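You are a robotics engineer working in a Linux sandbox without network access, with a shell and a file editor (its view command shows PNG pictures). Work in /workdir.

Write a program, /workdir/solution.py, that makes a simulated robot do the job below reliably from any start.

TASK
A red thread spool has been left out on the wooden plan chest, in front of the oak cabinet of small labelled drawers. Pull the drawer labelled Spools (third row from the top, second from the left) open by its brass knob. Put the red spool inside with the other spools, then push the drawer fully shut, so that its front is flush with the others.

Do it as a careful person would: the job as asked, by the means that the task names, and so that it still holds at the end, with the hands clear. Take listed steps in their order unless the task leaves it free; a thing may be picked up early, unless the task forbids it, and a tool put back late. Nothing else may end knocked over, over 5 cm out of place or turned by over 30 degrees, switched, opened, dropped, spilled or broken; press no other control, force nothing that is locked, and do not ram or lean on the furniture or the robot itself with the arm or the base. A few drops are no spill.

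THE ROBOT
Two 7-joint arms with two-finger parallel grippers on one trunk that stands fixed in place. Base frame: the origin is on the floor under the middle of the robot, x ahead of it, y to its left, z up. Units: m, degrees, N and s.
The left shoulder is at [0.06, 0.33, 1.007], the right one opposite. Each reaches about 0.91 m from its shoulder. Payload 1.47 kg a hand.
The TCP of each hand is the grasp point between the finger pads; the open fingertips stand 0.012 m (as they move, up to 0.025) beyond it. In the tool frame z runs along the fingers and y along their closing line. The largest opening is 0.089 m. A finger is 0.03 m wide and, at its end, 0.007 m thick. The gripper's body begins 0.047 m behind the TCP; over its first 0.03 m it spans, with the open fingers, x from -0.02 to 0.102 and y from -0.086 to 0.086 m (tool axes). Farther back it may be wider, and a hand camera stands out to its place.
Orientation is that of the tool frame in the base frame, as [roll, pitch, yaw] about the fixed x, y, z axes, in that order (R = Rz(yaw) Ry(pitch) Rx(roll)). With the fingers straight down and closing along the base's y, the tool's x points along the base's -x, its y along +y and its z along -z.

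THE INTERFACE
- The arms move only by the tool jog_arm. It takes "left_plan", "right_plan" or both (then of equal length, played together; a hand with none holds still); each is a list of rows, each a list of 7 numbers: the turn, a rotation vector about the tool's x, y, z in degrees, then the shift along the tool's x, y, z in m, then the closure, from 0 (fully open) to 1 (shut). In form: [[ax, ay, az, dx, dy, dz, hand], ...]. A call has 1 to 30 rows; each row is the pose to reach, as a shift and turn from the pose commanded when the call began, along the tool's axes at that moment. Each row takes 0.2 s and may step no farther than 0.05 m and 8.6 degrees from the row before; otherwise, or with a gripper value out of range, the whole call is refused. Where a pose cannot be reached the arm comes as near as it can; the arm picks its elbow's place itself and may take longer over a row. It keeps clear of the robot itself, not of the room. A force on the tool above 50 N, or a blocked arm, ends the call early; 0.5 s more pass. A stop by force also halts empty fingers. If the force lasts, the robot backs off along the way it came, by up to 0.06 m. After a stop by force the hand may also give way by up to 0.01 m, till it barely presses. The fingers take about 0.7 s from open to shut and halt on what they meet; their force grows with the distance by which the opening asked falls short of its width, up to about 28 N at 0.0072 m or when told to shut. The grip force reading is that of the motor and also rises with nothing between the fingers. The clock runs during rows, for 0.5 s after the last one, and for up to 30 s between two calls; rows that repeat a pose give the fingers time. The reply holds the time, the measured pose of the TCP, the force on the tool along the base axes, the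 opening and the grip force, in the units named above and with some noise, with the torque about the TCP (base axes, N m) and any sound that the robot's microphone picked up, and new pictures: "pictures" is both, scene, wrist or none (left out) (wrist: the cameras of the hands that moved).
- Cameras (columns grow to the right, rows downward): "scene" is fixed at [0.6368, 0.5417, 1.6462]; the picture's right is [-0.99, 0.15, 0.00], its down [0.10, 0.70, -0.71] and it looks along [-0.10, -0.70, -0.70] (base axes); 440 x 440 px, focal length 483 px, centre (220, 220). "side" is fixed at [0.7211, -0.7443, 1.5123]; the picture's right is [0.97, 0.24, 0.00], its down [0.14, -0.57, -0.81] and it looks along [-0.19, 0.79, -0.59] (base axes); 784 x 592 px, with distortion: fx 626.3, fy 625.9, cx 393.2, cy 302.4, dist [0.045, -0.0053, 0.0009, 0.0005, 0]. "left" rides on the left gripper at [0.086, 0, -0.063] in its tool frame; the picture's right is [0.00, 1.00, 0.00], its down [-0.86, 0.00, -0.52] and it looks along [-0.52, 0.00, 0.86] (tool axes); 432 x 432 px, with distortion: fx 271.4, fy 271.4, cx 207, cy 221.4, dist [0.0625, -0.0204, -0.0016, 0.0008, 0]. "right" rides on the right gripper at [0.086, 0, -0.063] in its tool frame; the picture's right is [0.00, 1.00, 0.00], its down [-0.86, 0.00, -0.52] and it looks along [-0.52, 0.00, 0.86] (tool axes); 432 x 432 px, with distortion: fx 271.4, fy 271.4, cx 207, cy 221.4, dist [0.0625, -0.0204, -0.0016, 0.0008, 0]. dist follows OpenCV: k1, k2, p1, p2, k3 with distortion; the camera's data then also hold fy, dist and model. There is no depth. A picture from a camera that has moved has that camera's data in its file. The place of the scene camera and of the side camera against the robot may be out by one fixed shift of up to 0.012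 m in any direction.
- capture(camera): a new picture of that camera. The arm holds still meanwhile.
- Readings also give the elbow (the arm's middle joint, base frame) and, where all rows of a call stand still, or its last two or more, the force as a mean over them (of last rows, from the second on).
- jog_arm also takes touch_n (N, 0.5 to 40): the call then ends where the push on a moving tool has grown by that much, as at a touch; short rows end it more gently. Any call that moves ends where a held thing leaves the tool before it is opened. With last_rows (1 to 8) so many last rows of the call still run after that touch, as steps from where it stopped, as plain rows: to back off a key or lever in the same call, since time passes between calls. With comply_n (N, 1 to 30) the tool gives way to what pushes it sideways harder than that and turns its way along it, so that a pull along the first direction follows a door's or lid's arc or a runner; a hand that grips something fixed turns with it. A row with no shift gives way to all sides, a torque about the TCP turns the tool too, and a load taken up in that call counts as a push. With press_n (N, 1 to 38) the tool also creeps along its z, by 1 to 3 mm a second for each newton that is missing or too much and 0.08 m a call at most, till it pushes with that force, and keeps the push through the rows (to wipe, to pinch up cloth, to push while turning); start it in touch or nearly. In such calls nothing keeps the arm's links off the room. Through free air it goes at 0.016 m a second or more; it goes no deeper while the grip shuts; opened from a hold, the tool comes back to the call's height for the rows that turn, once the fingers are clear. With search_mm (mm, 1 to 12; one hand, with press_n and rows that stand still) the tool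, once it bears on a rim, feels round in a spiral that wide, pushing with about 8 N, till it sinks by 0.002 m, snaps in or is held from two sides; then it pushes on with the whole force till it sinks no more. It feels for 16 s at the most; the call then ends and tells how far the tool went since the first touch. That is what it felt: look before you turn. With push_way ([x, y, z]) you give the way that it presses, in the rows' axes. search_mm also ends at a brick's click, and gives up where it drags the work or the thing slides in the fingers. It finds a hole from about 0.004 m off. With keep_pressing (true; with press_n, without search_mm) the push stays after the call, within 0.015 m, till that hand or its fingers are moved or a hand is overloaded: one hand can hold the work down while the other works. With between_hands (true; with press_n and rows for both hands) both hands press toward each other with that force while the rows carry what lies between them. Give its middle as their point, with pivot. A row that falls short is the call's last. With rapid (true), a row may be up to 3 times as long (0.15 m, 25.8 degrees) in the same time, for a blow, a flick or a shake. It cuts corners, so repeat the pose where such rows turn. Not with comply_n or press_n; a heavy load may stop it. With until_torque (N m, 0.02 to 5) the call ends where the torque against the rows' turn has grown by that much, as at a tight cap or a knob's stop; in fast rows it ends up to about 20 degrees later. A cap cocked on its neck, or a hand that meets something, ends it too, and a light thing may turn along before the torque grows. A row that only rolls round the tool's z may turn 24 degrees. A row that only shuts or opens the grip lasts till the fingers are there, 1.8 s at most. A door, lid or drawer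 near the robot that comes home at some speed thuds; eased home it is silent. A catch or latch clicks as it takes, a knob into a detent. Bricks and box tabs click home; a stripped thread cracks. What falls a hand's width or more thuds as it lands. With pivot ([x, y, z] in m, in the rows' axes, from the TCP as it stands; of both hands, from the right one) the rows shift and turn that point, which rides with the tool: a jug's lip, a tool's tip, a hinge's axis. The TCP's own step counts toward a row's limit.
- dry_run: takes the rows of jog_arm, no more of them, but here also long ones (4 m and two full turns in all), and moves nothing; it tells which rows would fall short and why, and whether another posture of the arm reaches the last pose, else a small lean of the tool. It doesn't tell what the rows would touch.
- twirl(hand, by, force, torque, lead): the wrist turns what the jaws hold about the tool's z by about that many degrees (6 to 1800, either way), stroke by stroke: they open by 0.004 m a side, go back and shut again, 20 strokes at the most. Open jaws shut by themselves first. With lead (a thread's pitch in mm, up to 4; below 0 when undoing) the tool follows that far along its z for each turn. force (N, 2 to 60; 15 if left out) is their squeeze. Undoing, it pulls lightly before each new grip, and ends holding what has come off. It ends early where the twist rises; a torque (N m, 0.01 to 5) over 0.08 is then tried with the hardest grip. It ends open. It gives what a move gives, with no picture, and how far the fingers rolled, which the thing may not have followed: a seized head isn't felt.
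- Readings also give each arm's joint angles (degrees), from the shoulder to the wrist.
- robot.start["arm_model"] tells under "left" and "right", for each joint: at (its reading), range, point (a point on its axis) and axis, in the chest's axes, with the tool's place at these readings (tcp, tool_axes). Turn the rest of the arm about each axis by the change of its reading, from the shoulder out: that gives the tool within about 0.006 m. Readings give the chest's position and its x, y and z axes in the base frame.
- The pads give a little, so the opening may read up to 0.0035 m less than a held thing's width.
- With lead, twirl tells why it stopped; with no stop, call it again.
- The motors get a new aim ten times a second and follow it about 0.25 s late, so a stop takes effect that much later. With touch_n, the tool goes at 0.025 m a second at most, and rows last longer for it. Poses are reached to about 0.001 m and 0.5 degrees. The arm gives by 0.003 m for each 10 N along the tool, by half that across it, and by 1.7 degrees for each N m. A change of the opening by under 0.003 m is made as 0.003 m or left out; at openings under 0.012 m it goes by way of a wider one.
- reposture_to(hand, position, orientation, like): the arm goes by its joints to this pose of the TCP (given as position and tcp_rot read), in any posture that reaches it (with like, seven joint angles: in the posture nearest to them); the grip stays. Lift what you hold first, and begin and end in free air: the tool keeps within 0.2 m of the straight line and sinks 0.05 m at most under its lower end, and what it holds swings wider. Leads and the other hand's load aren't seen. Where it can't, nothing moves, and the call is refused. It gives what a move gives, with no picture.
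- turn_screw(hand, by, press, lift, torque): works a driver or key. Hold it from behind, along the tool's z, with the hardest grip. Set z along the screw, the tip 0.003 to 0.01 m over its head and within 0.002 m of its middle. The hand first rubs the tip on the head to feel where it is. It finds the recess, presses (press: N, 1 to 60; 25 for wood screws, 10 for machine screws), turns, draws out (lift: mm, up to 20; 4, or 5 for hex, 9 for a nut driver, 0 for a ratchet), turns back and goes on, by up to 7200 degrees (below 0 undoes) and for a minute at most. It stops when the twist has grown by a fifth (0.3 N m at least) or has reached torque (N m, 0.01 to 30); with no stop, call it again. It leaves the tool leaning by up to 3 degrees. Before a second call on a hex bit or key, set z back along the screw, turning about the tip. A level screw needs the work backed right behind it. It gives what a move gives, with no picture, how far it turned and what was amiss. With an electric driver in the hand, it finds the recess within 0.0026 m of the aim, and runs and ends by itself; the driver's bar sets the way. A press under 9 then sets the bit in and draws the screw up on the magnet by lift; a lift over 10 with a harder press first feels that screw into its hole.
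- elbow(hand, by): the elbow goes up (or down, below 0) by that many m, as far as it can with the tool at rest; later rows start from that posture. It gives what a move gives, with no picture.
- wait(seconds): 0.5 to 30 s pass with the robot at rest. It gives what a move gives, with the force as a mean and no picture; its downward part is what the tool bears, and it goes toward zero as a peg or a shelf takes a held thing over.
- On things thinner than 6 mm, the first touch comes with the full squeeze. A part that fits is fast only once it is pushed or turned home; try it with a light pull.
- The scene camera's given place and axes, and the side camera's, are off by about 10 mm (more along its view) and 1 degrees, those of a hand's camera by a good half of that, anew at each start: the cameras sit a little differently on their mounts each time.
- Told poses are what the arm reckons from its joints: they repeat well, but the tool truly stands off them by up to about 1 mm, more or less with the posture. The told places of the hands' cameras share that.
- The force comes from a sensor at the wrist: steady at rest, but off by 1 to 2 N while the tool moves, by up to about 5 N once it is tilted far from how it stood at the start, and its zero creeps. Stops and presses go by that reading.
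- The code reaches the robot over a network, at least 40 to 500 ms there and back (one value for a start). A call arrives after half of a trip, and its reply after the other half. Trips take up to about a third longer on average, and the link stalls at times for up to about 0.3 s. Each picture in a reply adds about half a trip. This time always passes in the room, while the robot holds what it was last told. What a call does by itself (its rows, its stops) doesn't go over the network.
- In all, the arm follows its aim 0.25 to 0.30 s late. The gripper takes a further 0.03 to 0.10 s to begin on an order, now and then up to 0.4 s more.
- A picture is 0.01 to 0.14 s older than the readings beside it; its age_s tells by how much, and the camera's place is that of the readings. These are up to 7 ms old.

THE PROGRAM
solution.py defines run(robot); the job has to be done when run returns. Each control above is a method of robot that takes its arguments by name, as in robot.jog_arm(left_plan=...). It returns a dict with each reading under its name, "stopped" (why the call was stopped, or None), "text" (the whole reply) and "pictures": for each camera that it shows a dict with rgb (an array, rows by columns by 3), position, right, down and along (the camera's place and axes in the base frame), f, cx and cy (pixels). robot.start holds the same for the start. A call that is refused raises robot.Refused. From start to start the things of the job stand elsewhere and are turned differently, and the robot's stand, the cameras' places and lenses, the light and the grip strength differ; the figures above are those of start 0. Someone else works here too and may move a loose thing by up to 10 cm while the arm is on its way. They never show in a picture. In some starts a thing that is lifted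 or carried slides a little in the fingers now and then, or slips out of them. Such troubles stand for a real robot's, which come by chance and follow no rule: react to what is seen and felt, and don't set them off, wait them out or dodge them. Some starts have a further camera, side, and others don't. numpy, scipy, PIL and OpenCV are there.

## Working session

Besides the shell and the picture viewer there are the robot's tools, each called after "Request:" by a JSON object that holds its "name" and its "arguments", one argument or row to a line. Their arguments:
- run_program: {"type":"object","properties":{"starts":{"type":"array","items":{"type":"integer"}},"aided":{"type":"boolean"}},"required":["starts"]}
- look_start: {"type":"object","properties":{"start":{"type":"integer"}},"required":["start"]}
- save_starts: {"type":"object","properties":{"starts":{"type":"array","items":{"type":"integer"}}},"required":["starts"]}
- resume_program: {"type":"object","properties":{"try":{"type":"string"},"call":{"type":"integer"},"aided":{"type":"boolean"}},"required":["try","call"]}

Start 0 reads:
time_s: 0.0
left_position: [0.3502, 0.1755, 1.1949]
left_tcp_rot: [-180.0, 0.0, 180.0]
left_wrist_force: [0.0, 0.0, 0.0]
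left_ft_torque: [0.0, 0.0, 0.0]
left_finger_gap: 0.0888
left_finger_force: 0.3
left_joint angles: [66.7, -27.0, -25.3, 101.3, -11.5, 103.1, -138.8]
left_elbow: [0.045, 0.422, 1.2902]
right_position: [0.3481, -0.1789, 1.2017]
right_tcp_rot: [179.9, -0.1, 179.9]
right_wrist_force: [0.0, 0.0, 0.0]
right_ft_torque: [0.0, 0.0, 0.0]
right_finger_gap: 0.0888
right_finger_force: 0.0
right_joint angles: [65.7, -26.9, -24.7, 100.1, -11.1, 104.3, -139.3]
right_elbow: [0.0431, -0.4211, 1.2901]
chest position: [0.0001, 0.0, 1.0071]
chest axes: [[1.0, 0.0, 0.0], [0.0, 1.0, 0.0], [0.0, 0.0, 1.0]]
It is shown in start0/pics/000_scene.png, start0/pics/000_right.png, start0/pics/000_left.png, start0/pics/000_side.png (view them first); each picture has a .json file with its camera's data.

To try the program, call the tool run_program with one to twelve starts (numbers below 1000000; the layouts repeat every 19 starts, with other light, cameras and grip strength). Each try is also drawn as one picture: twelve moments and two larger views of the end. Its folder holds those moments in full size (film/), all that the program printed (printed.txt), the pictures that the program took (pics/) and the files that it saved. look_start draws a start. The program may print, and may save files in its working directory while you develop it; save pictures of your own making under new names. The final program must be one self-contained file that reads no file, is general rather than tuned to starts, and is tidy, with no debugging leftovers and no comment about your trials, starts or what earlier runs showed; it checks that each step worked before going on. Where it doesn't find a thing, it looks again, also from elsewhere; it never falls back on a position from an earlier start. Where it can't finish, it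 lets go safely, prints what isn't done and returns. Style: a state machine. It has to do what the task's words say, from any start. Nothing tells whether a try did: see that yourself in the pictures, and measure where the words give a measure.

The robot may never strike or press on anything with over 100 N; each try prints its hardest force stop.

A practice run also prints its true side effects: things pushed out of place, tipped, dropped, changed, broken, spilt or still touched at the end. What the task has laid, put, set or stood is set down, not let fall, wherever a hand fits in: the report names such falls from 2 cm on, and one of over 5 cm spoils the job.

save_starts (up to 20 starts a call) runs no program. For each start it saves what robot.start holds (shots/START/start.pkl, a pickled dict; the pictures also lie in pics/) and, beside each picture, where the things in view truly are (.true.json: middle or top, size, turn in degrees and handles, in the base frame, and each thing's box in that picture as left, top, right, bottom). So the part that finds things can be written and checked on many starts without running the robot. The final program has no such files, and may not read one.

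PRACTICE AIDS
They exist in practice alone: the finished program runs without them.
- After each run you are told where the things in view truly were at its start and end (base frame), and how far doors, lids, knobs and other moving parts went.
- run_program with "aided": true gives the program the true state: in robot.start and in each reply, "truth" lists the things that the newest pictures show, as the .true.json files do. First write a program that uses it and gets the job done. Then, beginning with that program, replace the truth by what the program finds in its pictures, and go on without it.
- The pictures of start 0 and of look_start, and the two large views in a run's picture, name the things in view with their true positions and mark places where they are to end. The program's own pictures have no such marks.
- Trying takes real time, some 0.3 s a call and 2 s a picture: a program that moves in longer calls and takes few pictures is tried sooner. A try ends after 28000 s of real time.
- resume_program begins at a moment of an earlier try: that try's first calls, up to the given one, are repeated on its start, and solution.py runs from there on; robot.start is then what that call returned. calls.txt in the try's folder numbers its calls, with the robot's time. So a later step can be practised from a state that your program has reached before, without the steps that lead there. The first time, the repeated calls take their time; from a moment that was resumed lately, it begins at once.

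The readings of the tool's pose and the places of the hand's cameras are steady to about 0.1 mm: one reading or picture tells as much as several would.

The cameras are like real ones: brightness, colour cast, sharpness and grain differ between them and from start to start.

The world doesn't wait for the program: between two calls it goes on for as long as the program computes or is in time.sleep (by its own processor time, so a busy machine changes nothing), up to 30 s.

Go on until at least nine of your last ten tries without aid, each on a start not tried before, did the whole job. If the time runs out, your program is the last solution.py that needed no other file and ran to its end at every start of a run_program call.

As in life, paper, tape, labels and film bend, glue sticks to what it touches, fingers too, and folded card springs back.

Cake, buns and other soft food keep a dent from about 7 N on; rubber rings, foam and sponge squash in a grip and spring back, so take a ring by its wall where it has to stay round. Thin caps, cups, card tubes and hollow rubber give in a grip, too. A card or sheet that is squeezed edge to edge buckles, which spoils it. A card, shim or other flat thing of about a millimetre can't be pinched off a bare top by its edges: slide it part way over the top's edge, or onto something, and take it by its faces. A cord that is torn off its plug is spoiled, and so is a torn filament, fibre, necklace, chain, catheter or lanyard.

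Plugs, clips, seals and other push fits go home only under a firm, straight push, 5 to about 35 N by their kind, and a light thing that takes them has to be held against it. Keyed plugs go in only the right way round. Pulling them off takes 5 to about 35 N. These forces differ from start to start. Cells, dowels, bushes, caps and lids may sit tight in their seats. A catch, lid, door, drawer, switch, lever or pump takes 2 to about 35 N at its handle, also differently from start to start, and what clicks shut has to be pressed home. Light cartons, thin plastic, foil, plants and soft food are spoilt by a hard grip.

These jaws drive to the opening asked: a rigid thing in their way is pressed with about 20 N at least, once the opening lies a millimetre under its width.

```bash
cd /workdir; ls -laR . | head -50; cat start0/pics/*.json
```

```text
.:
total 16
drwxr-xr-x  4 agent agent 4096 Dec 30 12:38 .
drwxr-xr-x 22 root  root  4096 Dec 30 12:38 ..
drwxr-xr-x  2 agent agent 4096 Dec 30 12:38 pics
drwxr-xr-x  3 agent agent 4096 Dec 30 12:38 start0

./pics:
total 8
drwxr-xr-x 2 agent agent 4096 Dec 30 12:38 .
drwxr-xr-x 4 agent agent 4096 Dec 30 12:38 ..

./start0:
total 12
drwxr-xr-x 3 agent agent 4096 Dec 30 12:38 .
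drwxr-xr-x 4 agent agent 4096 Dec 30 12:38 ..
drwxr-xr-x 2 agent agent 4096 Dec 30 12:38 pics

./start0/pics:
total 1416
drwxr-xr-x 2 agent agent   4096 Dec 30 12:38 .
drwxr-xr-x 3 agent agent   4096 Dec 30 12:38 ..
-rw-r--r-- 1 agent agent    275 Jan  1  1970 000_left.json
-rw-r--r-- 1 agent agent 226369 Jan  1  1970 000_left.png
-rw-r--r-- 1 agent agent    274 Jan  1  1970 000_right.json
-rw-r--r-- 1 agent agent 201237 Jan  1  1970 000_right.png
-rw-r--r-- 1 agent agent    198 Jan  1  1970 000_scene.json
-rw-r--r-- 1 agent agent 295021 Jan  1  1970 000_scene.png
-rw-r--r-- 1 agent agent    275 Jan  1  1970 000_side.json
-rw-r--r-- 1 agent agent 688446 Jan  1  1970 000_side.png
{"position": [0.265, 0.1748, 1.2582], "right": [-0.0011, 1.0, -0.0009], "down": [0.8561, 0.0014, 0.5168], "along": [0.5168, -0.0001, -0.8561], "f": 271.4, "cx": 207.0, "cy": 221.4, "fy": 271.4, "dist": [0.0625, -0.0204, -0.0016, 0.0008, 0], "model": "radial", "age_s": 0.032}{"position": [0.2623, -0.1784, 1.2655], "right": [0.0006, 1.0, 0.0011], "down": [0.8568, -0.001, 0.5156], "along": [0.5156, 0.0006, -0.8568], "f": 271.4, "cx": 207.0, "cy": 221.4, "fy": 271.4, "dist": [0.0625, -0.0204, -0.0016, 0.0008, 0], "model": "radial", "age_s": 0.038}{"position": [0.6368, 0.5417, 1.6462], "right": [-0.9892, 0.1468, 0.0], "down": [0.1034, 0.6967, -0.7099], "along": [-0.1042, -0.7022, -0.7043], "f": 483.0, "cx": 220.0, "cy": 220.0, "age_s": 0.018}{"position": [0.7211, -0.7443, 1.5123], "right": [0.9718, 0.2357, 0.0], "down": [0.1389, -0.5725, -0.8081], "along": [-0.1905, 0.7853, -0.5891], "f": 626.3, "cx": 393.2, "cy": 302.4, "fy": 625.9, "dist": [0.045, -0.0053, 0.0009, 0.0005, 0], "model": "radial", "age_s": 0.036}
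```

View /workdir/start0/pics/000_scene.png

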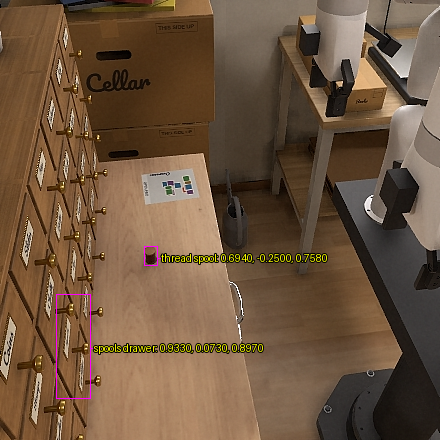

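View /workdir/start0/pics/000_side.png

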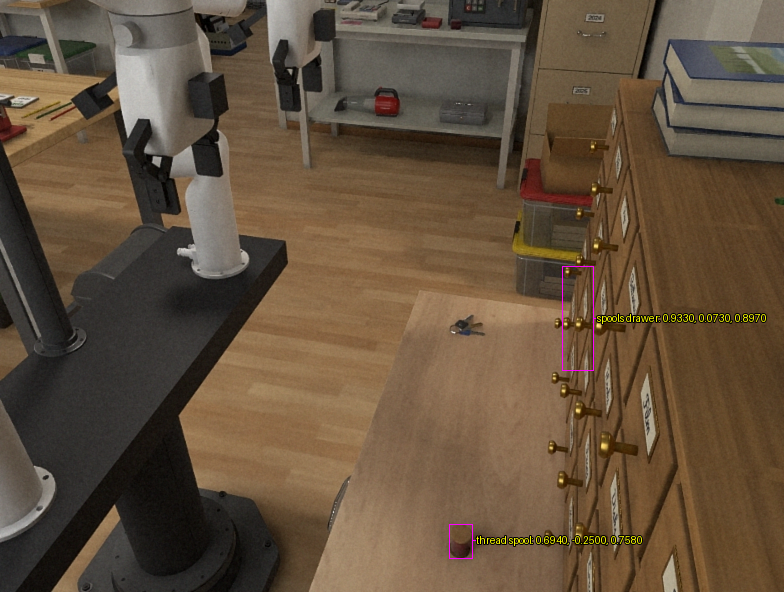

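View /workdir/start0/pics/000_left.png

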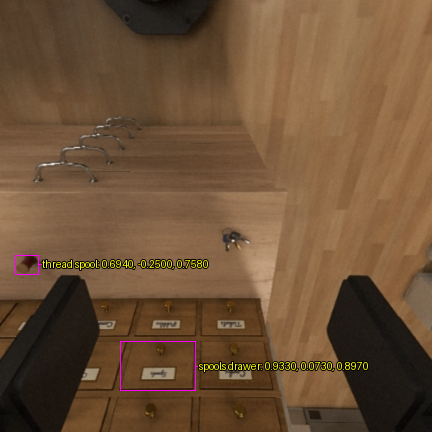

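View /workdir/start0/pics/000_right.png

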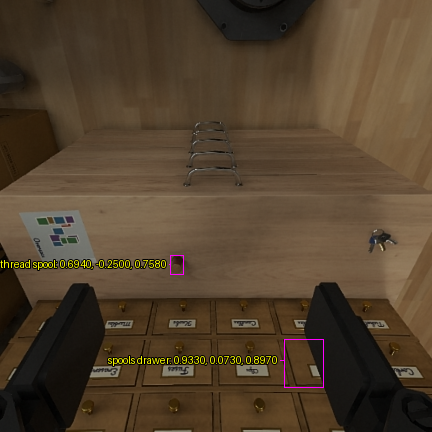

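Request:
{"name": "save_starts", "arguments": {
  "starts": [0,1,2,3,4,5,6,7,8,9,10,11,12,13,14,15,16,17,18,19]
}}

```text
shots/0: start.pkl, pics/000_scene.true.json, pics/000_right.true.json, pics/000_left.true.json, pics/000_side.true.json
shots/1: start.pkl, pics/000_scene.true.json, pics/000_right.true.json, pics/000_left.true.json, pics/000_side.true.json
shots/2: start.pkl, pics/000_scene.true.json, pics/000_right.true.json, pics/000_left.true.json, pics/000_side.true.json
shots/3: start.pkl, pics/000_scene.true.json, pics/000_right.true.json, pics/000_left.true.json, pics/000_side.true.json
shots/4: start.pkl, pics/000_scene.true.json, pics/000_right.true.json, pics/000_left.true.json, pics/000_side.true.json
shots/5: start.pkl, pics/000_scene.true.json, pics/000_right.true.json, pics/000_left.true.json, pics/000_side.true.json
shots/6: start.pkl, pics/000_scene.true.json, pics/000_right.true.json, pics/000_left.true.json, pics/000_side.true.json
shots/7: start.pkl, pics/000_scene.true.json, pics/000_right.true.json, pics/000_left.true.json, pics/000_side.true.json
shots/8: start.pkl, pics/000_scene.true.json, pics/000_right.true.json, pics/000_left.true.json, pics/000_side.true.json
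shots/9: start.pkl, pics/000_scene.true.json, pics/000_right.true.json, pics/000_left.true.json, pics/000_side.true.json
shots/10: start.pkl, pics/000_scene.true.json, pics/000_right.true.json, pics/000_left.true.json, pics/000_side.true.json
shots/11: start.pkl, pics/000_scene.true.json, pics/000_right.true.json, pics/000_left.true.json, pics/000_side.true.json
shots/12: start.pkl, pics/000_scene.true.json, pics/000_right.true.json, pics/000_left.true.json, pics/000_side.true.json
shots/13: start.pkl, pics/000_scene.true.json, pics/000_right.true.json, pics/000_left.true.json, pics/000_side.true.json
shots/14: start.pkl, pics/000_scene.true.json, pics/000_right.true.json, pics/000_left.true.json, pics/000_side.true.json
shots/15: start.pkl, pics/000_scene.true.json, pics/000_right.true.json, pics/000_left.true.json, pics/000_side.true.json
shots/16: start.pkl, pics/000_scene.true.json, pics/000_right.true.json, pics/000_left.true.json, pics/000_side.true.json
shots/17: start.pkl, pics/000_scene.true.json, pics/000_right.true.json, pics/000_left.true.json, pics/000_side.true.json
shots/18: start.pkl, pics/000_scene.true.json, pics/000_right.true.json, pics/000_left.true.json, pics/000_side.true.json
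shots/19: start.pkl, pics/000_scene.true.json, pics/000_right.true.json, pics/000_left.true.json, pics/000_side.true.json
```

```bash
cd /workdir; ls -R shots | head -40; nproc; free -g; python3 -c "import cv2, scipy, numpy, sys; print(cv2.__version__, scipy.__version__, numpy.__version__, sys.version)"; pip list 2>/dev/null
```

```text
shots:
0
1
10
11
12
13
14
15
16
17
18
19
2
3
4
5
6
7
8
9

shots/0:
pics
start.pkl

shots/0/pics:
000_left.json
000_left.png
000_left.true.json
000_right.json
000_right.png
000_right.true.json
000_scene.json
000_scene.png
000_scene.true.json
000_side.json
000_side.png
000_side.true.json

2
               total        used        free      shared  buff/cache   available
Mem:               3           0           3           0           0           3
Swap:              0           0           0
4.12.0 1.16.1 2.3.5 3.13.15 (main, Aug  5 2026, 12:25:43) [GCC 15.3.0]
```

```bash
cd /workdir; cat shots/0/pics/000_left.true.json; echo; cat shots/0/pics/000_side.true.json; echo; python3 -c "
import pickle
s=pickle.load(open('shots/0/start.pkl','rb'))
for k,v in s.items():
    if k=='pictures':
        for c,p in v.items(): print(c,{a:(b if a!='rgb' else b.shape) for a,b in p.items()})
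    else: print(k,':',v)
"
```

```text
{"time_s": 0.0, "things": [{"name": "spools drawer", "centre": [0.933, 0.073, 0.897], "handles": [[0.804, 0.073, 0.901]], "moves": "slides", "axis": [-1.0, 0.0, 0.0], "now": 0.0, "shut_open": [0.0, 0.21], "box": [120, 341, 195, 390]}, {"name": "thread spool", "centre": [0.694, -0.25, 0.758], "size": [0.028, 0.027, 0.036], "yaw": 0.0, "tilt": 0, "foot_top_z": [0.74, 0.776], "box": [15, 255, 38, 274]}]}
{"time_s": 0.0, "things": [{"name": "spools drawer", "centre": [0.933, 0.073, 0.897], "handles": [[0.804, 0.073, 0.901]], "moves": "slides", "axis": [-1.0, 0.0, 0.0], "now": 0.0, "shut_open": [0.0, 0.21], "box": [562, 266, 593, 370]}, {"name": "thread spool", "centre": [0.694, -0.25, 0.758], "size": [0.028, 0.027, 0.036], "yaw": 0.0, "tilt": 0, "foot_top_z": [0.74, 0.776], "box": [449, 524, 472, 558]}]}
stopped : None
text : time_s: 0.0
left_position: [0.3502, 0.1755, 1.1949]
left_tcp_rot: [-180.0, 0.0, 180.0]
left_wrist_force: [0.0, 0.0, 0.0]
left_ft_torque: [0.0, 0.0, 0.0]
left_finger_gap: 0.0888
left_finger_force: 0.3
left_joint angles: [66.7, -27.0, -25.3, 101.3, -11.5, 103.1, -138.8]
left_elbow: [0.045, 0.422, 1.2902]
right_position: [0.3481, -0.1789, 1.2017]
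right_tcp_rot: [179.9, -0.1, 179.9]
right_wrist_force: [0.0, 0.0, 0.0]
right_ft_torque: [0.0, 0.0, 0.0]
right_finger_gap: 0.0888
right_finger_force: 0.0
right_joint angles: [65.7, -26.9, -24.7, 100.1, -11.1, 104.3, -139.3]
right_elbow: [0.0431, -0.4211, 1.2901]
chest position: [0.0001, 0.0, 1.0071]
chest axes: [[1.0, 0.0, 0.0], [0.0, 1.0, 0.0], [0.0, 0.0, 1.0]]
time_s : 0.0
left_position : [0.3502, 0.1755, 1.1949]
left_tcp_rot : [-180.0, 0.0, 180.0]
left_wrist_force : [0.0, 0.0, 0.0]
left_ft_torque : [0.0, 0.0, 0.0]
left_finger_gap : 0.0888
left_finger_force : 0.3
left_joint angles : [66.7, -27.0, -25.3, 101.3, -11.5, 103.1, -138.8]
left_elbow : [0.045, 0.422, 1.2902]
right_position : [0.3481, -0.1789, 1.2017]
right_tcp_rot : [179.9, -0.1, 179.9]
right_wrist_force : [0.0, 0.0, 0.0]
right_ft_torque : [0.0, 0.0, 0.0]
right_finger_gap : 0.0888
right_finger_force : 0.0
right_joint angles : [65.7, -26.9, -24.7, 100.1, -11.1, 104.3, -139.3]
right_elbow : [0.0431, -0.4211, 1.2901]
chest position : [0.0001, 0.0, 1.0071]
chest axes : [[1.0, 0.0, 0.0], [0.0, 1.0, 0.0], [0.0, 0.0, 1.0]]
scene {'position': array([0.6368, 0.5417, 1.6462]), 'right': array([-0.9892,  0.1468,  0.    ]), 'down': array([ 0.1034,  0.6967, -0.7099]), 'along': array([-0.1042, -0.7022, -0.7043]), 'f': 483.0, 'cx': 220.0, 'cy': 220.0, 'age_s': 0.018, 'rgb': (440, 440, 3)}
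right {'position': array([ 0.2623, -0.1784,  1.2655]), 'right': array([6.0e-04, 1.0e+00, 1.1e-03]), 'down': array([ 0.8568, -0.001 ,  0.5156]), 'along': array([ 5.156e-01,  6.000e-04, -8.568e-01]), 'f': 271.4, 'cx': 207.0, 'cy': 221.4, 'fy': 271.4, 'dist': array([ 0.0625, -0.0204, -0.0016,  0.0008,  0.    ]), 'model': 'radial', 'age_s': 0.038, 'rgb': (432, 432, 3)}
left {'position': array([0.265 , 0.1748, 1.2582]), 'right': array([-1.1e-03,  1.0e+00, -9.0e-04]), 'down': array([0.8561, 0.0014, 0.5168]), 'along': array([ 5.168e-01, -1.000e-04, -8.561e-01]), 'f': 271.4, 'cx': 207.0, 'cy': 221.4, 'fy': 271.4, 'dist': array([ 0.0625, -0.0204, -0.0016,  0.0008,  0.    ]), 'model': 'radial', 'age_s': 0.032, 'rgb': (432, 432, 3)}
side {'position': array([ 0.7211, -0.7443,  1.5123]), 'right': array([0.9718, 0.2357, 0.    ]), 'down': array([ 0.1389, -0.5725, -0.8081]), 'along': array([-0.1905,  0.7853, -0.5891]), 'f': 626.3, 'cx': 393.2, 'cy': 302.4, 'fy': 625.9, 'dist': array([ 0.045 , -0.0053,  0.0009,  0.0005,  0.    ]), 'model': 'radial', 'age_s': 0.036, 'rgb': (592, 784, 3)}
arm_model : {'left': {'at': [66.69, -26.97, -25.3, 101.28, -11.48, 103.15, -138.81], 'range': [[-175.0, 175.0], [-116.0, 118.0], [-175.0, 175.0], [-3.0, 181.0], [-175.0, 175.0], [-95.0, 178.0], [-175.0, 175.0]], 'point': [[0.06, 0.33, 0.0], [0.06, 0.33, 0.0], [0.0074, 0.452, 0.2611], [0.0448, 0.4221, 0.2827], [0.2928, 0.2254, 0.4346], [0.2928, 0.2254, 0.4346], [0.3501, 0.1753, 0.3376]], 'axis': [[0.0, 0.0, -1.0], [0.9183, 0.3958, 0.0], [0.1795, -0.4165, -0.8912], [0.6796, 0.7076, -0.1938], [-0.7327, 0.6413, -0.2278], [0.6586, 0.7525, 0.0], [-0.0003, 0.0002, 1.0]], 'slides': [False, False, False, False, False, False, False], 'tcp': [0.3501, 0.1753, 0.1878], 'tool_axes': [[-1.0, 0.0002, -0.0003], [0.0002, 1.0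, -0.0002], [0.0003, -0.0002, -1.0]]}, 'right': {'at': [65.7, -26.88, -24.71, 100.11, -11.13, 104.32, -139.33], 'range': [[-175.0, 175.0], [-116.0, 118.0], [-175.0, 175.0], [-3.0, 181.0], [-175.0, 175.0], [-95.0, 178.0], [-175.0, 175.0]], 'point': [[0.06, -0.33, 0.0], [0.06, -0.33, 0.0], [0.0055, -0.4507, 0.2614], [0.043, -0.421, 0.2829], [0.2906, -0.2289, 0.4414], [0.2906, -0.2289, 0.4414], [0.3482, -0.1793, 0.3445]], 'axis': [[0.0, 0.0, 1.0], [-0.9114, 0.4116, 0.0], [-0.1861, -0.412, 0.892], [-0.6745, 0.7137, 0.189], [0.736, 0.63, 0.2478], [-0.6506, 0.7594, 0.002], [-0.0009, 0.0019, -1.0]], 'slides': [False, False, False, False, False, False, False], 'tcp': [0.3481, -0.179, 0.1947], 'tool_axes': [[-1.0, 0.0014, 0.0009], [0.0014, 1.0, 0.0019], [-0.0009, 0.0019, -1.0]]}}
```

```bash
cd /workdir; python3 -c "
import pickle,json,glob,os
import numpy as np
np.set_printoptions(precision=3,suppress=True,linewidth=200)
for i in range(20):
    s=pickle.load(open(f'shots/{i}/start.pkl','rb'))
    T={}
    for f in glob.glob(f'shots/{i}/pics/*.true.json'):
        for t in json.load(open(f))['things']: T[t['name']]=t
    print(i,list(s['pictures']),s['left_position'],s['right_position'],s['chest position'])
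    for n,t in T.items(): print('    ',{k:v for k,v in t.items() if k not in('box','moves')})
    for c,p in s['pictures'].items(): print('       ',c,p['position'],p['rgb'].shape,p['f'],p.get('model'),p.get('dist'))
"
```

```text
0 ['scene', 'right', 'left', 'side'] [0.3502, 0.1755, 1.1949] [0.3481, -0.1789, 1.2017] [0.0001, 0.0, 1.0071]
     {'name': 'spools drawer', 'centre': [0.933, 0.073, 0.897], 'handles': [[0.804, 0.073, 0.901]], 'axis': [-1.0, 0.0, 0.0], 'now': 0.0, 'shut_open': [0.0, 0.21]}
     {'name': 'thread spool', 'centre': [0.694, -0.25, 0.758], 'size': [0.028, 0.027, 0.036], 'yaw': 0.0, 'tilt': 0, 'foot_top_z': [0.74, 0.776]}
        scene [0.637 0.542 1.646] (440, 440, 3) 483.0 None None
        right [ 0.262 -0.178  1.266] (432, 432, 3) 271.4 radial [ 0.062 -0.02  -0.002  0.001  0.   ]
        left [0.265 0.175 1.258] (432, 432, 3) 271.4 radial [ 0.062 -0.02  -0.002  0.001  0.   ]
        side [ 0.721 -0.744  1.512] (592, 784, 3) 626.3 radial [ 0.045 -0.005  0.001  0.001  0.   ]
1 ['scene', 'right', 'left', 'side'] [0.3488, 0.1784, 1.2522] [0.3657, -0.1395, 1.2344] [0.0001, -0.0, 1.007]
     {'name': 'spools drawer', 'centre': [0.983, 0.123, 0.897], 'handles': [[0.854, 0.123, 0.901]], 'axis': [-1.0, 0.0, 0.0], 'now': 0.0, 'shut_open': [0.0, 0.21]}
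     {'name': 'thread spool', 'centre': [0.766, -0.2, 0.758], 'size': [0.028, 0.027, 0.036], 'yaw': 0.0, 'tilt': 0, 'foot_top_z': [0.74, 0.776]}
        scene [0.275 0.523 1.585] (440, 440, 3) 604.4 None None
        right [ 0.279 -0.139  1.298] (432, 432, 3) 271.4 radial [ 0.062 -0.02  -0.002  0.001  0.   ]
        left [0.263 0.179 1.315] (432, 432, 3) 271.4 radial [ 0.062 -0.02  -0.002  0.001  0.   ]
        side [-0.113  1.003  2.014] (592, 784, 3) 797.9 radial [ 0.045 -0.005  0.001  0.001  0.   ]
2 ['scene', 'right', 'left', 'side'] [0.3623, 0.1496, 1.1942] [0.2956, -0.1248, 1.2683] [0.0002, 0.0, 1.007]
     {'name': 'spools drawer', 'centre': [0.933, 0.123, 0.897], 'handles': [[0.804, 0.123, 0.901]], 'axis': [-1.0, 0.0, 0.0], 'now': 0.0, 'shut_open': [0.0, 0.21]}
     {'name': 'thread spool', 'centre': [0.673, -0.2, 0.758], 'size': [0.028, 0.027, 0.036], 'yaw': 0.0, 'tilt': 0, 'foot_top_z': [0.74, 0.776]}
        scene [-0.03  -0.792  1.67 ] (440, 440, 3) 604.4 None None
        right [ 0.209 -0.124  1.332] (432, 432, 3) 271.4 radial [ 0.062 -0.02  -0.002  0.001  0.   ]
        left [0.276 0.15  1.257] (432, 432, 3) 271.4 radial [ 0.062 -0.02  -0.002  0.001  0.   ]
        side [ 0.699 -0.751  1.485] (592, 784, 3) 646.3 radial [ 0.045 -0.005  0.001  0.001  0.   ]
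3 ['scene', 'right', 'left', 'side'] [0.3605, 0.1528, 1.2292] [0.3642, -0.1426, 1.1901] [-0.0, 0.0, 1.007]
     {'name': 'spools drawer', 'centre': [0.933, 0.123, 0.897], 'handles': [[0.804, 0.123, 0.901]], 'axis': [-1.0, 0.0, 0.0], 'now': 0.0, 'shut_open': [0.0, 0.21]}
     {'name': 'thread spool', 'centre': [0.739, -0.2, 0.758], 'size': [0.028, 0.027, 0.036], 'yaw': 0.0, 'tilt': 0, 'foot_top_z': [0.74, 0.776]}
        scene [0.202 0.54  1.434] (440, 440, 3) 604.4 None None
        right [ 0.279 -0.142  1.254] (432, 432, 3) 271.4 radial [ 0.062 -0.02  -0.002  0.001  0.   ]
        left [0.275 0.152 1.293] (432, 432, 3) 271.4 radial [ 0.062 -0.02  -0.002  0.001  0.   ]
        side [-0.204  1.009  1.858] (592, 784, 3) 797.9 radial [ 0.045 -0.005  0.001  0.001  0.   ]
4 ['scene', 'right', 'left', 'side'] [0.3627, 0.148, 1.1874] [0.3786, -0.0993, 1.2073] [-0.0001, -0.0001, 1.0071]
     {'name': 'spools drawer', 'centre': [0.983, 0.123, 0.897], 'handles': [[0.854, 0.123, 0.901]], 'axis': [-1.0, 0.0, 0.0], 'now': 0.0, 'shut_open': [0.0, 0.21]}
     {'name': 'thread spool', 'centre': [0.785, -0.2, 0.758], 'size': [0.028, 0.027, 0.036], 'yaw': 0.0, 'tilt': 0, 'foot_top_z': [0.74, 0.776]}
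        scene [ 0.785 -0.721  1.5  ] (440, 440, 3) 476.4 None None
        right [ 0.293 -0.099  1.271] (432, 432, 3) 271.4 radial [ 0.062 -0.02  -0.002  0.001  0.   ]
        left [0.276 0.147 1.251] (432, 432, 3) 271.4 radial [ 0.062 -0.02  -0.002  0.001  0.   ]
        side [0.65  0.522 1.688] (592, 784, 3) 797.9 radial [ 0.045 -0.005  0.001  0.001  0.   ]
5 ['scene', 'right', 'left', 'side'] [0.3583, 0.158, 1.2136] [0.301, -0.109, 1.2748] [-0.0001, 0.0001, 1.007]
     {'name': 'spools drawer', 'centre': [0.933, 0.073, 0.897], 'handles': [[0.804, 0.073, 0.901]], 'axis': [-1.0, 0.0, 0.0], 'now': 0.0, 'shut_open': [0.0, 0.21]}
     {'name': 'thread spool', 'centre': [0.715, -0.25, 0.758], 'size': [0.028, 0.027, 0.036], 'yaw': 0.0, 'tilt': 0, 'foot_top_z': [0.74, 0.776]}
        scene [0.069 0.797 1.655] (440, 440, 3) 604.4 None None
        right [ 0.214 -0.109  1.338] (432, 432, 3) 271.4 radial [ 0.062 -0.02  -0.002  0.001  0.   ]
        left [0.271 0.158 1.277] (432, 432, 3) 271.4 radial [ 0.062 -0.02  -0.002  0.001  0.   ]
        side [ 0.525 -0.757  1.501] (592, 784, 3) 630.9 radial [ 0.045 -0.005  0.001  0.001  0.   ]
6 ['scene', 'right', 'left', 'side'] [0.3411, 0.1924, 1.2129] [0.3792, -0.0993, 1.2005] [-0.0001, -0.0001, 1.007]
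     {'name': 'spools drawer', 'centre': [0.983, 0.123, 0.897], 'handles': [[0.854, 0.123, 0.901]], 'axis': [-1.0, 0.0, 0.0], 'now': 0.0, 'shut_open': [0.0, 0.21]}
     {'name': 'thread spool', 'centre': [0.727, -0.2, 0.758], 'size': [0.028, 0.027, 0.036], 'yaw': 0.0, 'tilt': 0, 'foot_top_z': [0.74, 0.776]}
        scene [0.304 0.476 1.638] (440, 440, 3) 604.4 None None
        right [ 0.293 -0.1    1.264] (432, 432, 3) 271.4 radial [ 0.062 -0.02  -0.002  0.001  0.   ]
        left [0.254 0.193 1.276] (432, 432, 3) 271.4 radial [ 0.062 -0.02  -0.002  0.001  0.   ]
        side [ 0.864 -0.559  1.691] (592, 784, 3) 661.9 radial [ 0.045 -0.005  0.001  0.001  0.   ]
7 ['scene', 'right', 'left', 'side'] [0.3368, 0.1998, 1.2427] [0.3102, -0.0783, 1.2816] [-0.0, -0.0001, 1.0072]
     {'name': 'spools drawer', 'centre': [0.933, 0.123, 0.897], 'handles': [[0.804, 0.123, 0.901]], 'axis': [-1.0, 0.0, 0.0], 'now': 0.0, 'shut_open': [0.0, 0.21]}
     {'name': 'thread spool', 'centre': [0.7, -0.2, 0.758], 'size': [0.028, 0.027, 0.036], 'yaw': 0.0, 'tilt': 0, 'foot_top_z': [0.74, 0.776]}
        scene [0.84  0.56  1.654] (440, 440, 3) 526.5 None None
        right [ 0.224 -0.078  1.345] (432, 432, 3) 271.4 radial [ 0.062 -0.02  -0.002  0.001  0.   ]
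        left [0.252 0.199 1.306] (432, 432, 3) 271.4 radial [ 0.062 -0.02  -0.002  0.001  0.   ]
        side [ 0.271 -0.456  1.654] (592, 784, 3) 671.3 radial [ 0.045 -0.005  0.001  0.001  0.   ]
8 ['scene', 'right', 'left', 'side'] [0.3739, 0.1149, 1.2174] [0.3454, -0.1834, 1.255] [-0.0002, 0.0002, 1.0071]
     {'name': 'spools drawer', 'centre': [0.933, 0.073, 0.897], 'handles': [[0.804, 0.073, 0.901]], 'axis': [-1.0, 0.0, 0.0], 'now': 0.0, 'shut_open': [0.0, 0.21]}
     {'name': 'thread spool', 'centre': [0.661, -0.25, 0.758], 'size': [0.028, 0.027, 0.036], 'yaw': 0.0, 'tilt': 0, 'foot_top_z': [0.74, 0.776]}
        scene [0.265 0.486 1.514] (440, 440, 3) 562.5 None None
        right [ 0.259 -0.183  1.319] (432, 432, 3) 271.4 radial [ 0.062 -0.02  -0.002  0.001  0.   ]
        left [0.288 0.116 1.281] (432, 432, 3) 271.4 radial [ 0.062 -0.02  -0.002  0.001  0.   ]
        side [-0.146  1.039  1.827] (592, 784, 3) 797.9 radial [ 0.045 -0.005  0.001  0.001  0.   ]
9 ['scene', 'right', 'left', 'side'] [0.3308, 0.2106, 1.1902] [0.3675, -0.1343, 1.1973] [0.0, 0.0, 1.0068]
     {'name': 'spools drawer', 'centre': [0.983, 0.173, 0.897], 'handles': [[0.854, 0.173, 0.901]], 'axis': [-1.0, 0.0, 0.0], 'now': 0.0, 'shut_open': [0.0, 0.21]}
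     {'name': 'thread spool', 'centre': [0.781, -0.15, 0.758], 'size': [0.028, 0.027, 0.036], 'yaw': 0.0, 'tilt': 0, 'foot_top_z': [0.74, 0.776]}
        scene [-0.21   1.104  1.833] (440, 440, 3) 604.4 None None
        right [ 0.281 -0.134  1.261] (432, 432, 3) 271.4 radial [ 0.062 -0.02  -0.002  0.001  0.   ]
        left [0.245 0.211 1.254] (432, 432, 3) 271.4 radial [ 0.062 -0.02  -0.002  0.001  0.   ]
        side [0.211 0.606 1.461] (592, 784, 3) 797.9 radial [ 0.045 -0.005  0.001  0.001  0.   ]
10 ['scene', 'right', 'left', 'side'] [0.3604, 0.1538, 1.2151] [0.3529, -0.1696, 1.1984] [0.0001, 0.0001, 1.0069]
     {'name': 'spools drawer', 'centre': [0.933, 0.073, 0.897], 'handles': [[0.804, 0.073, 0.901]], 'axis': [-1.0, 0.0, 0.0], 'now': 0.0, 'shut_open': [0.0, 0.21]}
     {'name': 'thread spool', 'centre': [0.74, -0.25, 0.758], 'size': [0.028, 0.027, 0.036], 'yaw': 0.0, 'tilt': 0, 'foot_top_z': [0.74, 0.776]}
        scene [0.672 0.815 1.853] (440, 440, 3) 604.4 None None
        right [ 0.267 -0.17   1.262] (432, 432, 3) 271.4 radial [ 0.062 -0.02  -0.002  0.001  0.   ]
        left [0.275 0.153 1.279] (432, 432, 3) 271.4 radial [ 0.062 -0.02  -0.002  0.001  0.   ]
        side [ 0.683 -0.711  1.568] (592, 784, 3) 624.4 radial [ 0.045 -0.005  0.001  0.001  0.   ]
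11 ['scene', 'right', 'left', 'side'] [0.2892, 0.1362, 1.2723] [0.3081, -0.0874, 1.2557] [-0.0001, -0.0, 1.007]
     {'name': 'spools drawer', 'centre': [0.933, 0.173, 0.897], 'handles': [[0.804, 0.173, 0.901]], 'axis': [-1.0, 0.0, 0.0], 'now': 0.0, 'shut_open': [0.0, 0.21]}
     {'name': 'thread spool', 'centre': [0.691, -0.15, 0.758], 'size': [0.028, 0.027, 0.036], 'yaw': 0.0, 'tilt': 0, 'foot_top_z': [0.74, 0.776]}
        scene [-0.098  1.006  2.084] (440, 440, 3) 604.4 None None
        right [ 0.222 -0.087  1.319] (432, 432, 3) 271.4 radial [ 0.062 -0.02  -0.002  0.001  0.   ]
        left [0.203 0.136 1.336] (432, 432, 3) 271.4 radial [ 0.062 -0.02  -0.002  0.001  0.   ]
        side [ 0.316 -0.541  1.596] (592, 784, 3) 662.8 radial [ 0.045 -0.005  0.001  0.001  0.   ]
12 ['scene', 'right', 'left', 'side'] [0.2926, 0.1303, 1.2674] [0.3644, -0.1427, 1.2174] [-0.0, -0.0001, 1.0072]
     {'name': 'spools drawer', 'centre': [0.933, 0.073, 0.897], 'handles': [[0.804, 0.073, 0.901]], 'axis': [-1.0, 0.0, 0.0], 'now': 0.0, 'shut_open': [0.0, 0.21]}
     {'name': 'thread spool', 'centre': [0.734, -0.25, 0.758], 'size': [0.028, 0.027, 0.036], 'yaw': 0.0, 'tilt': 0, 'foot_top_z': [0.74, 0.776]}
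        scene [ 0.756 -0.714  1.636] (440, 440, 3) 482.2 None None
        right [ 0.278 -0.143  1.281] (432, 432, 3) 271.4 radial [ 0.062 -0.02  -0.002  0.001  0.   ]
        left [0.206 0.131 1.331] (432, 432, 3) 271.4 radial [ 0.062 -0.02  -0.002  0.001  0.   ]
        side [0.303 0.496 1.634] (592, 784, 3) 797.9 radial [ 0.045 -0.005  0.001  0.001  0.   ]
13 ['scene', 'right', 'left', 'side'] [0.3486, 0.1779, 1.2575] [0.3107, -0.0777, 1.2587] [-0.0, 0.0001, 1.007]
     {'name': 'spools drawer', 'centre': [0.933, 0.123, 0.897], 'handles': [[0.804, 0.123, 0.901]], 'axis': [-1.0, 0.0, 0.0], 'now': 0.0, 'shut_open': [0.0, 0.21]}
     {'name': 'thread spool', 'centre': [0.688, -0.2, 0.758], 'size': [0.028, 0.027, 0.036], 'yaw': 0.0, 'tilt': 0, 'foot_top_z': [0.74, 0.776]}
        scene [0.162 0.549 1.434] (440, 440, 3) 602.7 None None
        right [ 0.225 -0.077  1.322] (432, 432, 3) 271.4 radial [ 0.062 -0.02  -0.002  0.001  0.   ]
        left [0.263 0.177 1.321] (432, 432, 3) 271.4 radial [ 0.062 -0.02  -0.002  0.001  0.   ]
        side [0.725 1.045 1.599] (592, 784, 3) 797.9 radial [ 0.045 -0.005  0.001  0.001  0.   ]
14 ['scene', 'right', 'left', 'side'] [0.2772, 0.5278, 1.2833] [0.3675, -0.135, 1.179] [-0.0, 0.0, 1.0071]
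     {'name': 'spools drawer', 'centre': [0.933, 0.073, 0.897], 'handles': [[0.804, 0.073, 0.901]], 'axis': [-1.0, 0.0, 0.0], 'now': 0.0, 'shut_open': [0.0, 0.21]}
     {'name': 'thread spool', 'centre': [0.679, -0.25, 0.758], 'size': [0.028, 0.027, 0.036], 'yaw': 0.0, 'tilt': 0, 'foot_top_z': [0.74, 0.776]}
        scene [ 0.596 -0.675  1.649] (440, 440, 3) 502.7 None None
        right [ 0.281 -0.136  1.242] (432, 432, 3) 271.4 radial [ 0.062 -0.02  -0.002  0.001  0.   ]
        left [0.19  0.528 1.347] (432, 432, 3) 271.4 radial [ 0.062 -0.02  -0.002  0.001  0.   ]
        side [ 0.115 -0.344  1.759] (592, 784, 3) 797.9 radial [ 0.045 -0.005  0.001  0.001  0.   ]
15 ['scene', 'right', 'left', 'side'] [0.3513, 0.1709, 1.216] [0.301, -0.108, 1.2728] [0.0, -0.0001, 1.0071]
     {'name': 'spools drawer', 'centre': [0.933, 0.173, 0.897], 'handles': [[0.804, 0.173, 0.901]], 'axis': [-1.0, 0.0, 0.0], 'now': 0.0, 'shut_open': [0.0, 0.21]}
     {'name': 'thread spool', 'centre': [0.703, -0.15, 0.758], 'size': [0.028, 0.027, 0.036], 'yaw': 0.0, 'tilt': 0, 'foot_top_z': [0.74, 0.776]}
        scene [ 0.038 -0.741  1.753] (440, 440, 3) 604.4 None None
        right [ 0.215 -0.108  1.336] (432, 432, 3) 271.4 radial [ 0.062 -0.02  -0.002  0.001  0.   ]
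        left [0.264 0.171 1.28 ] (432, 432, 3) 271.4 radial [ 0.062 -0.02  -0.002  0.001  0.   ]
        side [0.315 0.647 1.546] (592, 784, 3) 797.9 radial [ 0.045 -0.005  0.001  0.001  0.   ]
16 ['scene', 'right', 'left', 'side'] [0.3631, 0.1465, 1.2246] [0.3557, -0.1632, 1.2015] [0.0, 0.0001, 1.0067]
     {'name': 'spools drawer', 'centre': [0.983, 0.123, 0.897], 'handles': [[0.854, 0.123, 0.901]], 'axis': [-1.0, 0.0, 0.0], 'now': 0.0, 'shut_open': [0.0, 0.21]}
     {'name': 'thread spool', 'centre': [0.723, -0.2, 0.758], 'size': [0.028, 0.027, 0.036], 'yaw': 0.0, 'tilt': 0, 'foot_top_z': [0.74, 0.776]}
        scene [-0.137  0.891  2.05 ] (440, 440, 3) 604.4 None None
        right [ 0.27  -0.163  1.265] (432, 432, 3) 271.4 radial [ 0.062 -0.02  -0.002  0.001  0.   ]
        left [0.277 0.146 1.288] (432, 432, 3) 271.4 radial [ 0.062 -0.02  -0.002  0.001  0.   ]
        side [0.289 0.438 1.621] (592, 784, 3) 797.9 radial [ 0.045 -0.005  0.001  0.001  0.   ]
17 ['scene', 'right', 'left', 'side'] [0.3375, 0.1983, 1.2047] [0.3846, -0.0732, 1.1592] [-0.0, -0.0, 1.007]
     {'name': 'spools drawer', 'centre': [0.933, 0.173, 0.897], 'handles': [[0.804, 0.173, 0.901]], 'axis': [-1.0, 0.0, 0.0], 'now': 0.0, 'shut_open': [0.0, 0.21]}
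     {'name': 'thread spool', 'centre': [0.719, -0.15, 0.758], 'size': [0.028, 0.027, 0.036], 'yaw': 0.0, 'tilt': 0, 'foot_top_z': [0.74, 0.776]}
        scene [0.043 0.789 1.702] (440, 440, 3) 604.4 None None
        right [ 0.298 -0.073  1.223] (432, 432, 3) 271.4 radial [ 0.062 -0.02  -0.002  0.001  0.   ]
        left [0.251 0.199 1.268] (432, 432, 3) 271.4 radial [ 0.062 -0.02  -0.002  0.001  0.   ]
        side [ 0.332 -0.617  1.453] (592, 784, 3) 648.3 radial [ 0.045 -0.005  0.001  0.001  0.   ]
18 ['scene', 'right', 'left', 'side'] [0.3552, 0.1648, 1.247] [0.3663, -0.1396, 1.2395] [-0.0002, -0.0001, 1.007]
     {'name': 'spools drawer', 'centre': [0.933, 0.173, 0.897], 'handles': [[0.804, 0.173, 0.901]], 'axis': [-1.0, 0.0, 0.0], 'now': 0.0, 'shut_open': [0.0, 0.21]}
     {'name': 'thread spool', 'centre': [0.719, -0.15, 0.758], 'size': [0.028, 0.027, 0.036], 'yaw': 0.0, 'tilt': 0, 'foot_top_z': [0.74, 0.776]}
        scene [0.303 0.606 1.507] (440, 440, 3) 604.4 None None
        right [ 0.281 -0.14   1.304] (432, 432, 3) 271.4 radial [ 0.062 -0.02  -0.002  0.001  0.   ]
        left [0.269 0.164 1.31 ] (432, 432, 3) 271.4 radial [ 0.062 -0.02  -0.002  0.001  0.   ]
        side [ 0.131 -0.779  1.705] (592, 784, 3) 797.9 radial [ 0.045 -0.005  0.001  0.001  0.   ]
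19 ['scene', 'right', 'left', 'side'] [0.2997, 0.1136, 1.2744] [0.3664, -0.1366, 1.2051] [0.0001, -0.0, 1.0071]
     {'name': 'spools drawer', 'centre': [0.933, 0.073, 0.897], 'handles': [[0.804, 0.073, 0.901]], 'axis': [-1.0, 0.0, 0.0], 'now': 0.0, 'shut_open': [0.0, 0.21]}
     {'name': 'thread spool', 'centre': [0.694, -0.25, 0.758], 'size': [0.028, 0.027, 0.036], 'yaw': 0.0, 'tilt': 0, 'foot_top_z': [0.74, 0.776]}
        scene [ 0.11  -0.568  1.521] (440, 440, 3) 539.5 None None
        right [ 0.28  -0.136  1.269] (432, 432, 3) 271.4 radial [ 0.062 -0.02  -0.002  0.001  0.   ]
        left [0.214 0.114 1.338] (432, 432, 3) 271.4 radial [ 0.062 -0.02  -0.002  0.001  0.   ]
        side [0.151 0.479 1.521] (592, 784, 3) 797.9 radial [ 0.045 -0.005  0.001  0.001  0.   ]
```

```bash
cd /workdir; mkdir -p dev; python3 -c "
import pickle,cv2,numpy as np
for cam in ['left','right','scene']:
    ims=[]
    for i in range(20):
        s=pickle.load(open(f'shots/{i}/start.pkl','rb'))
        im=s['pictures'][cam]['rgb'][:,:,::-1].copy()
        if cam!='scene': im=im[::-1,::-1].copy()
        im=cv2.resize(im,(400,400),interpolation=cv2.INTER_AREA)
        cv2.putText(im,str(i),(5,25),0,0.8,(0,255,0),2)
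        ims.append(im)
    cv2.imwrite(f'dev/m_{cam}.png',np.vstack([np.hstack(ims[r*5:r*5+5]) for r in range(4)]))
"
```

```text
(no output)
```

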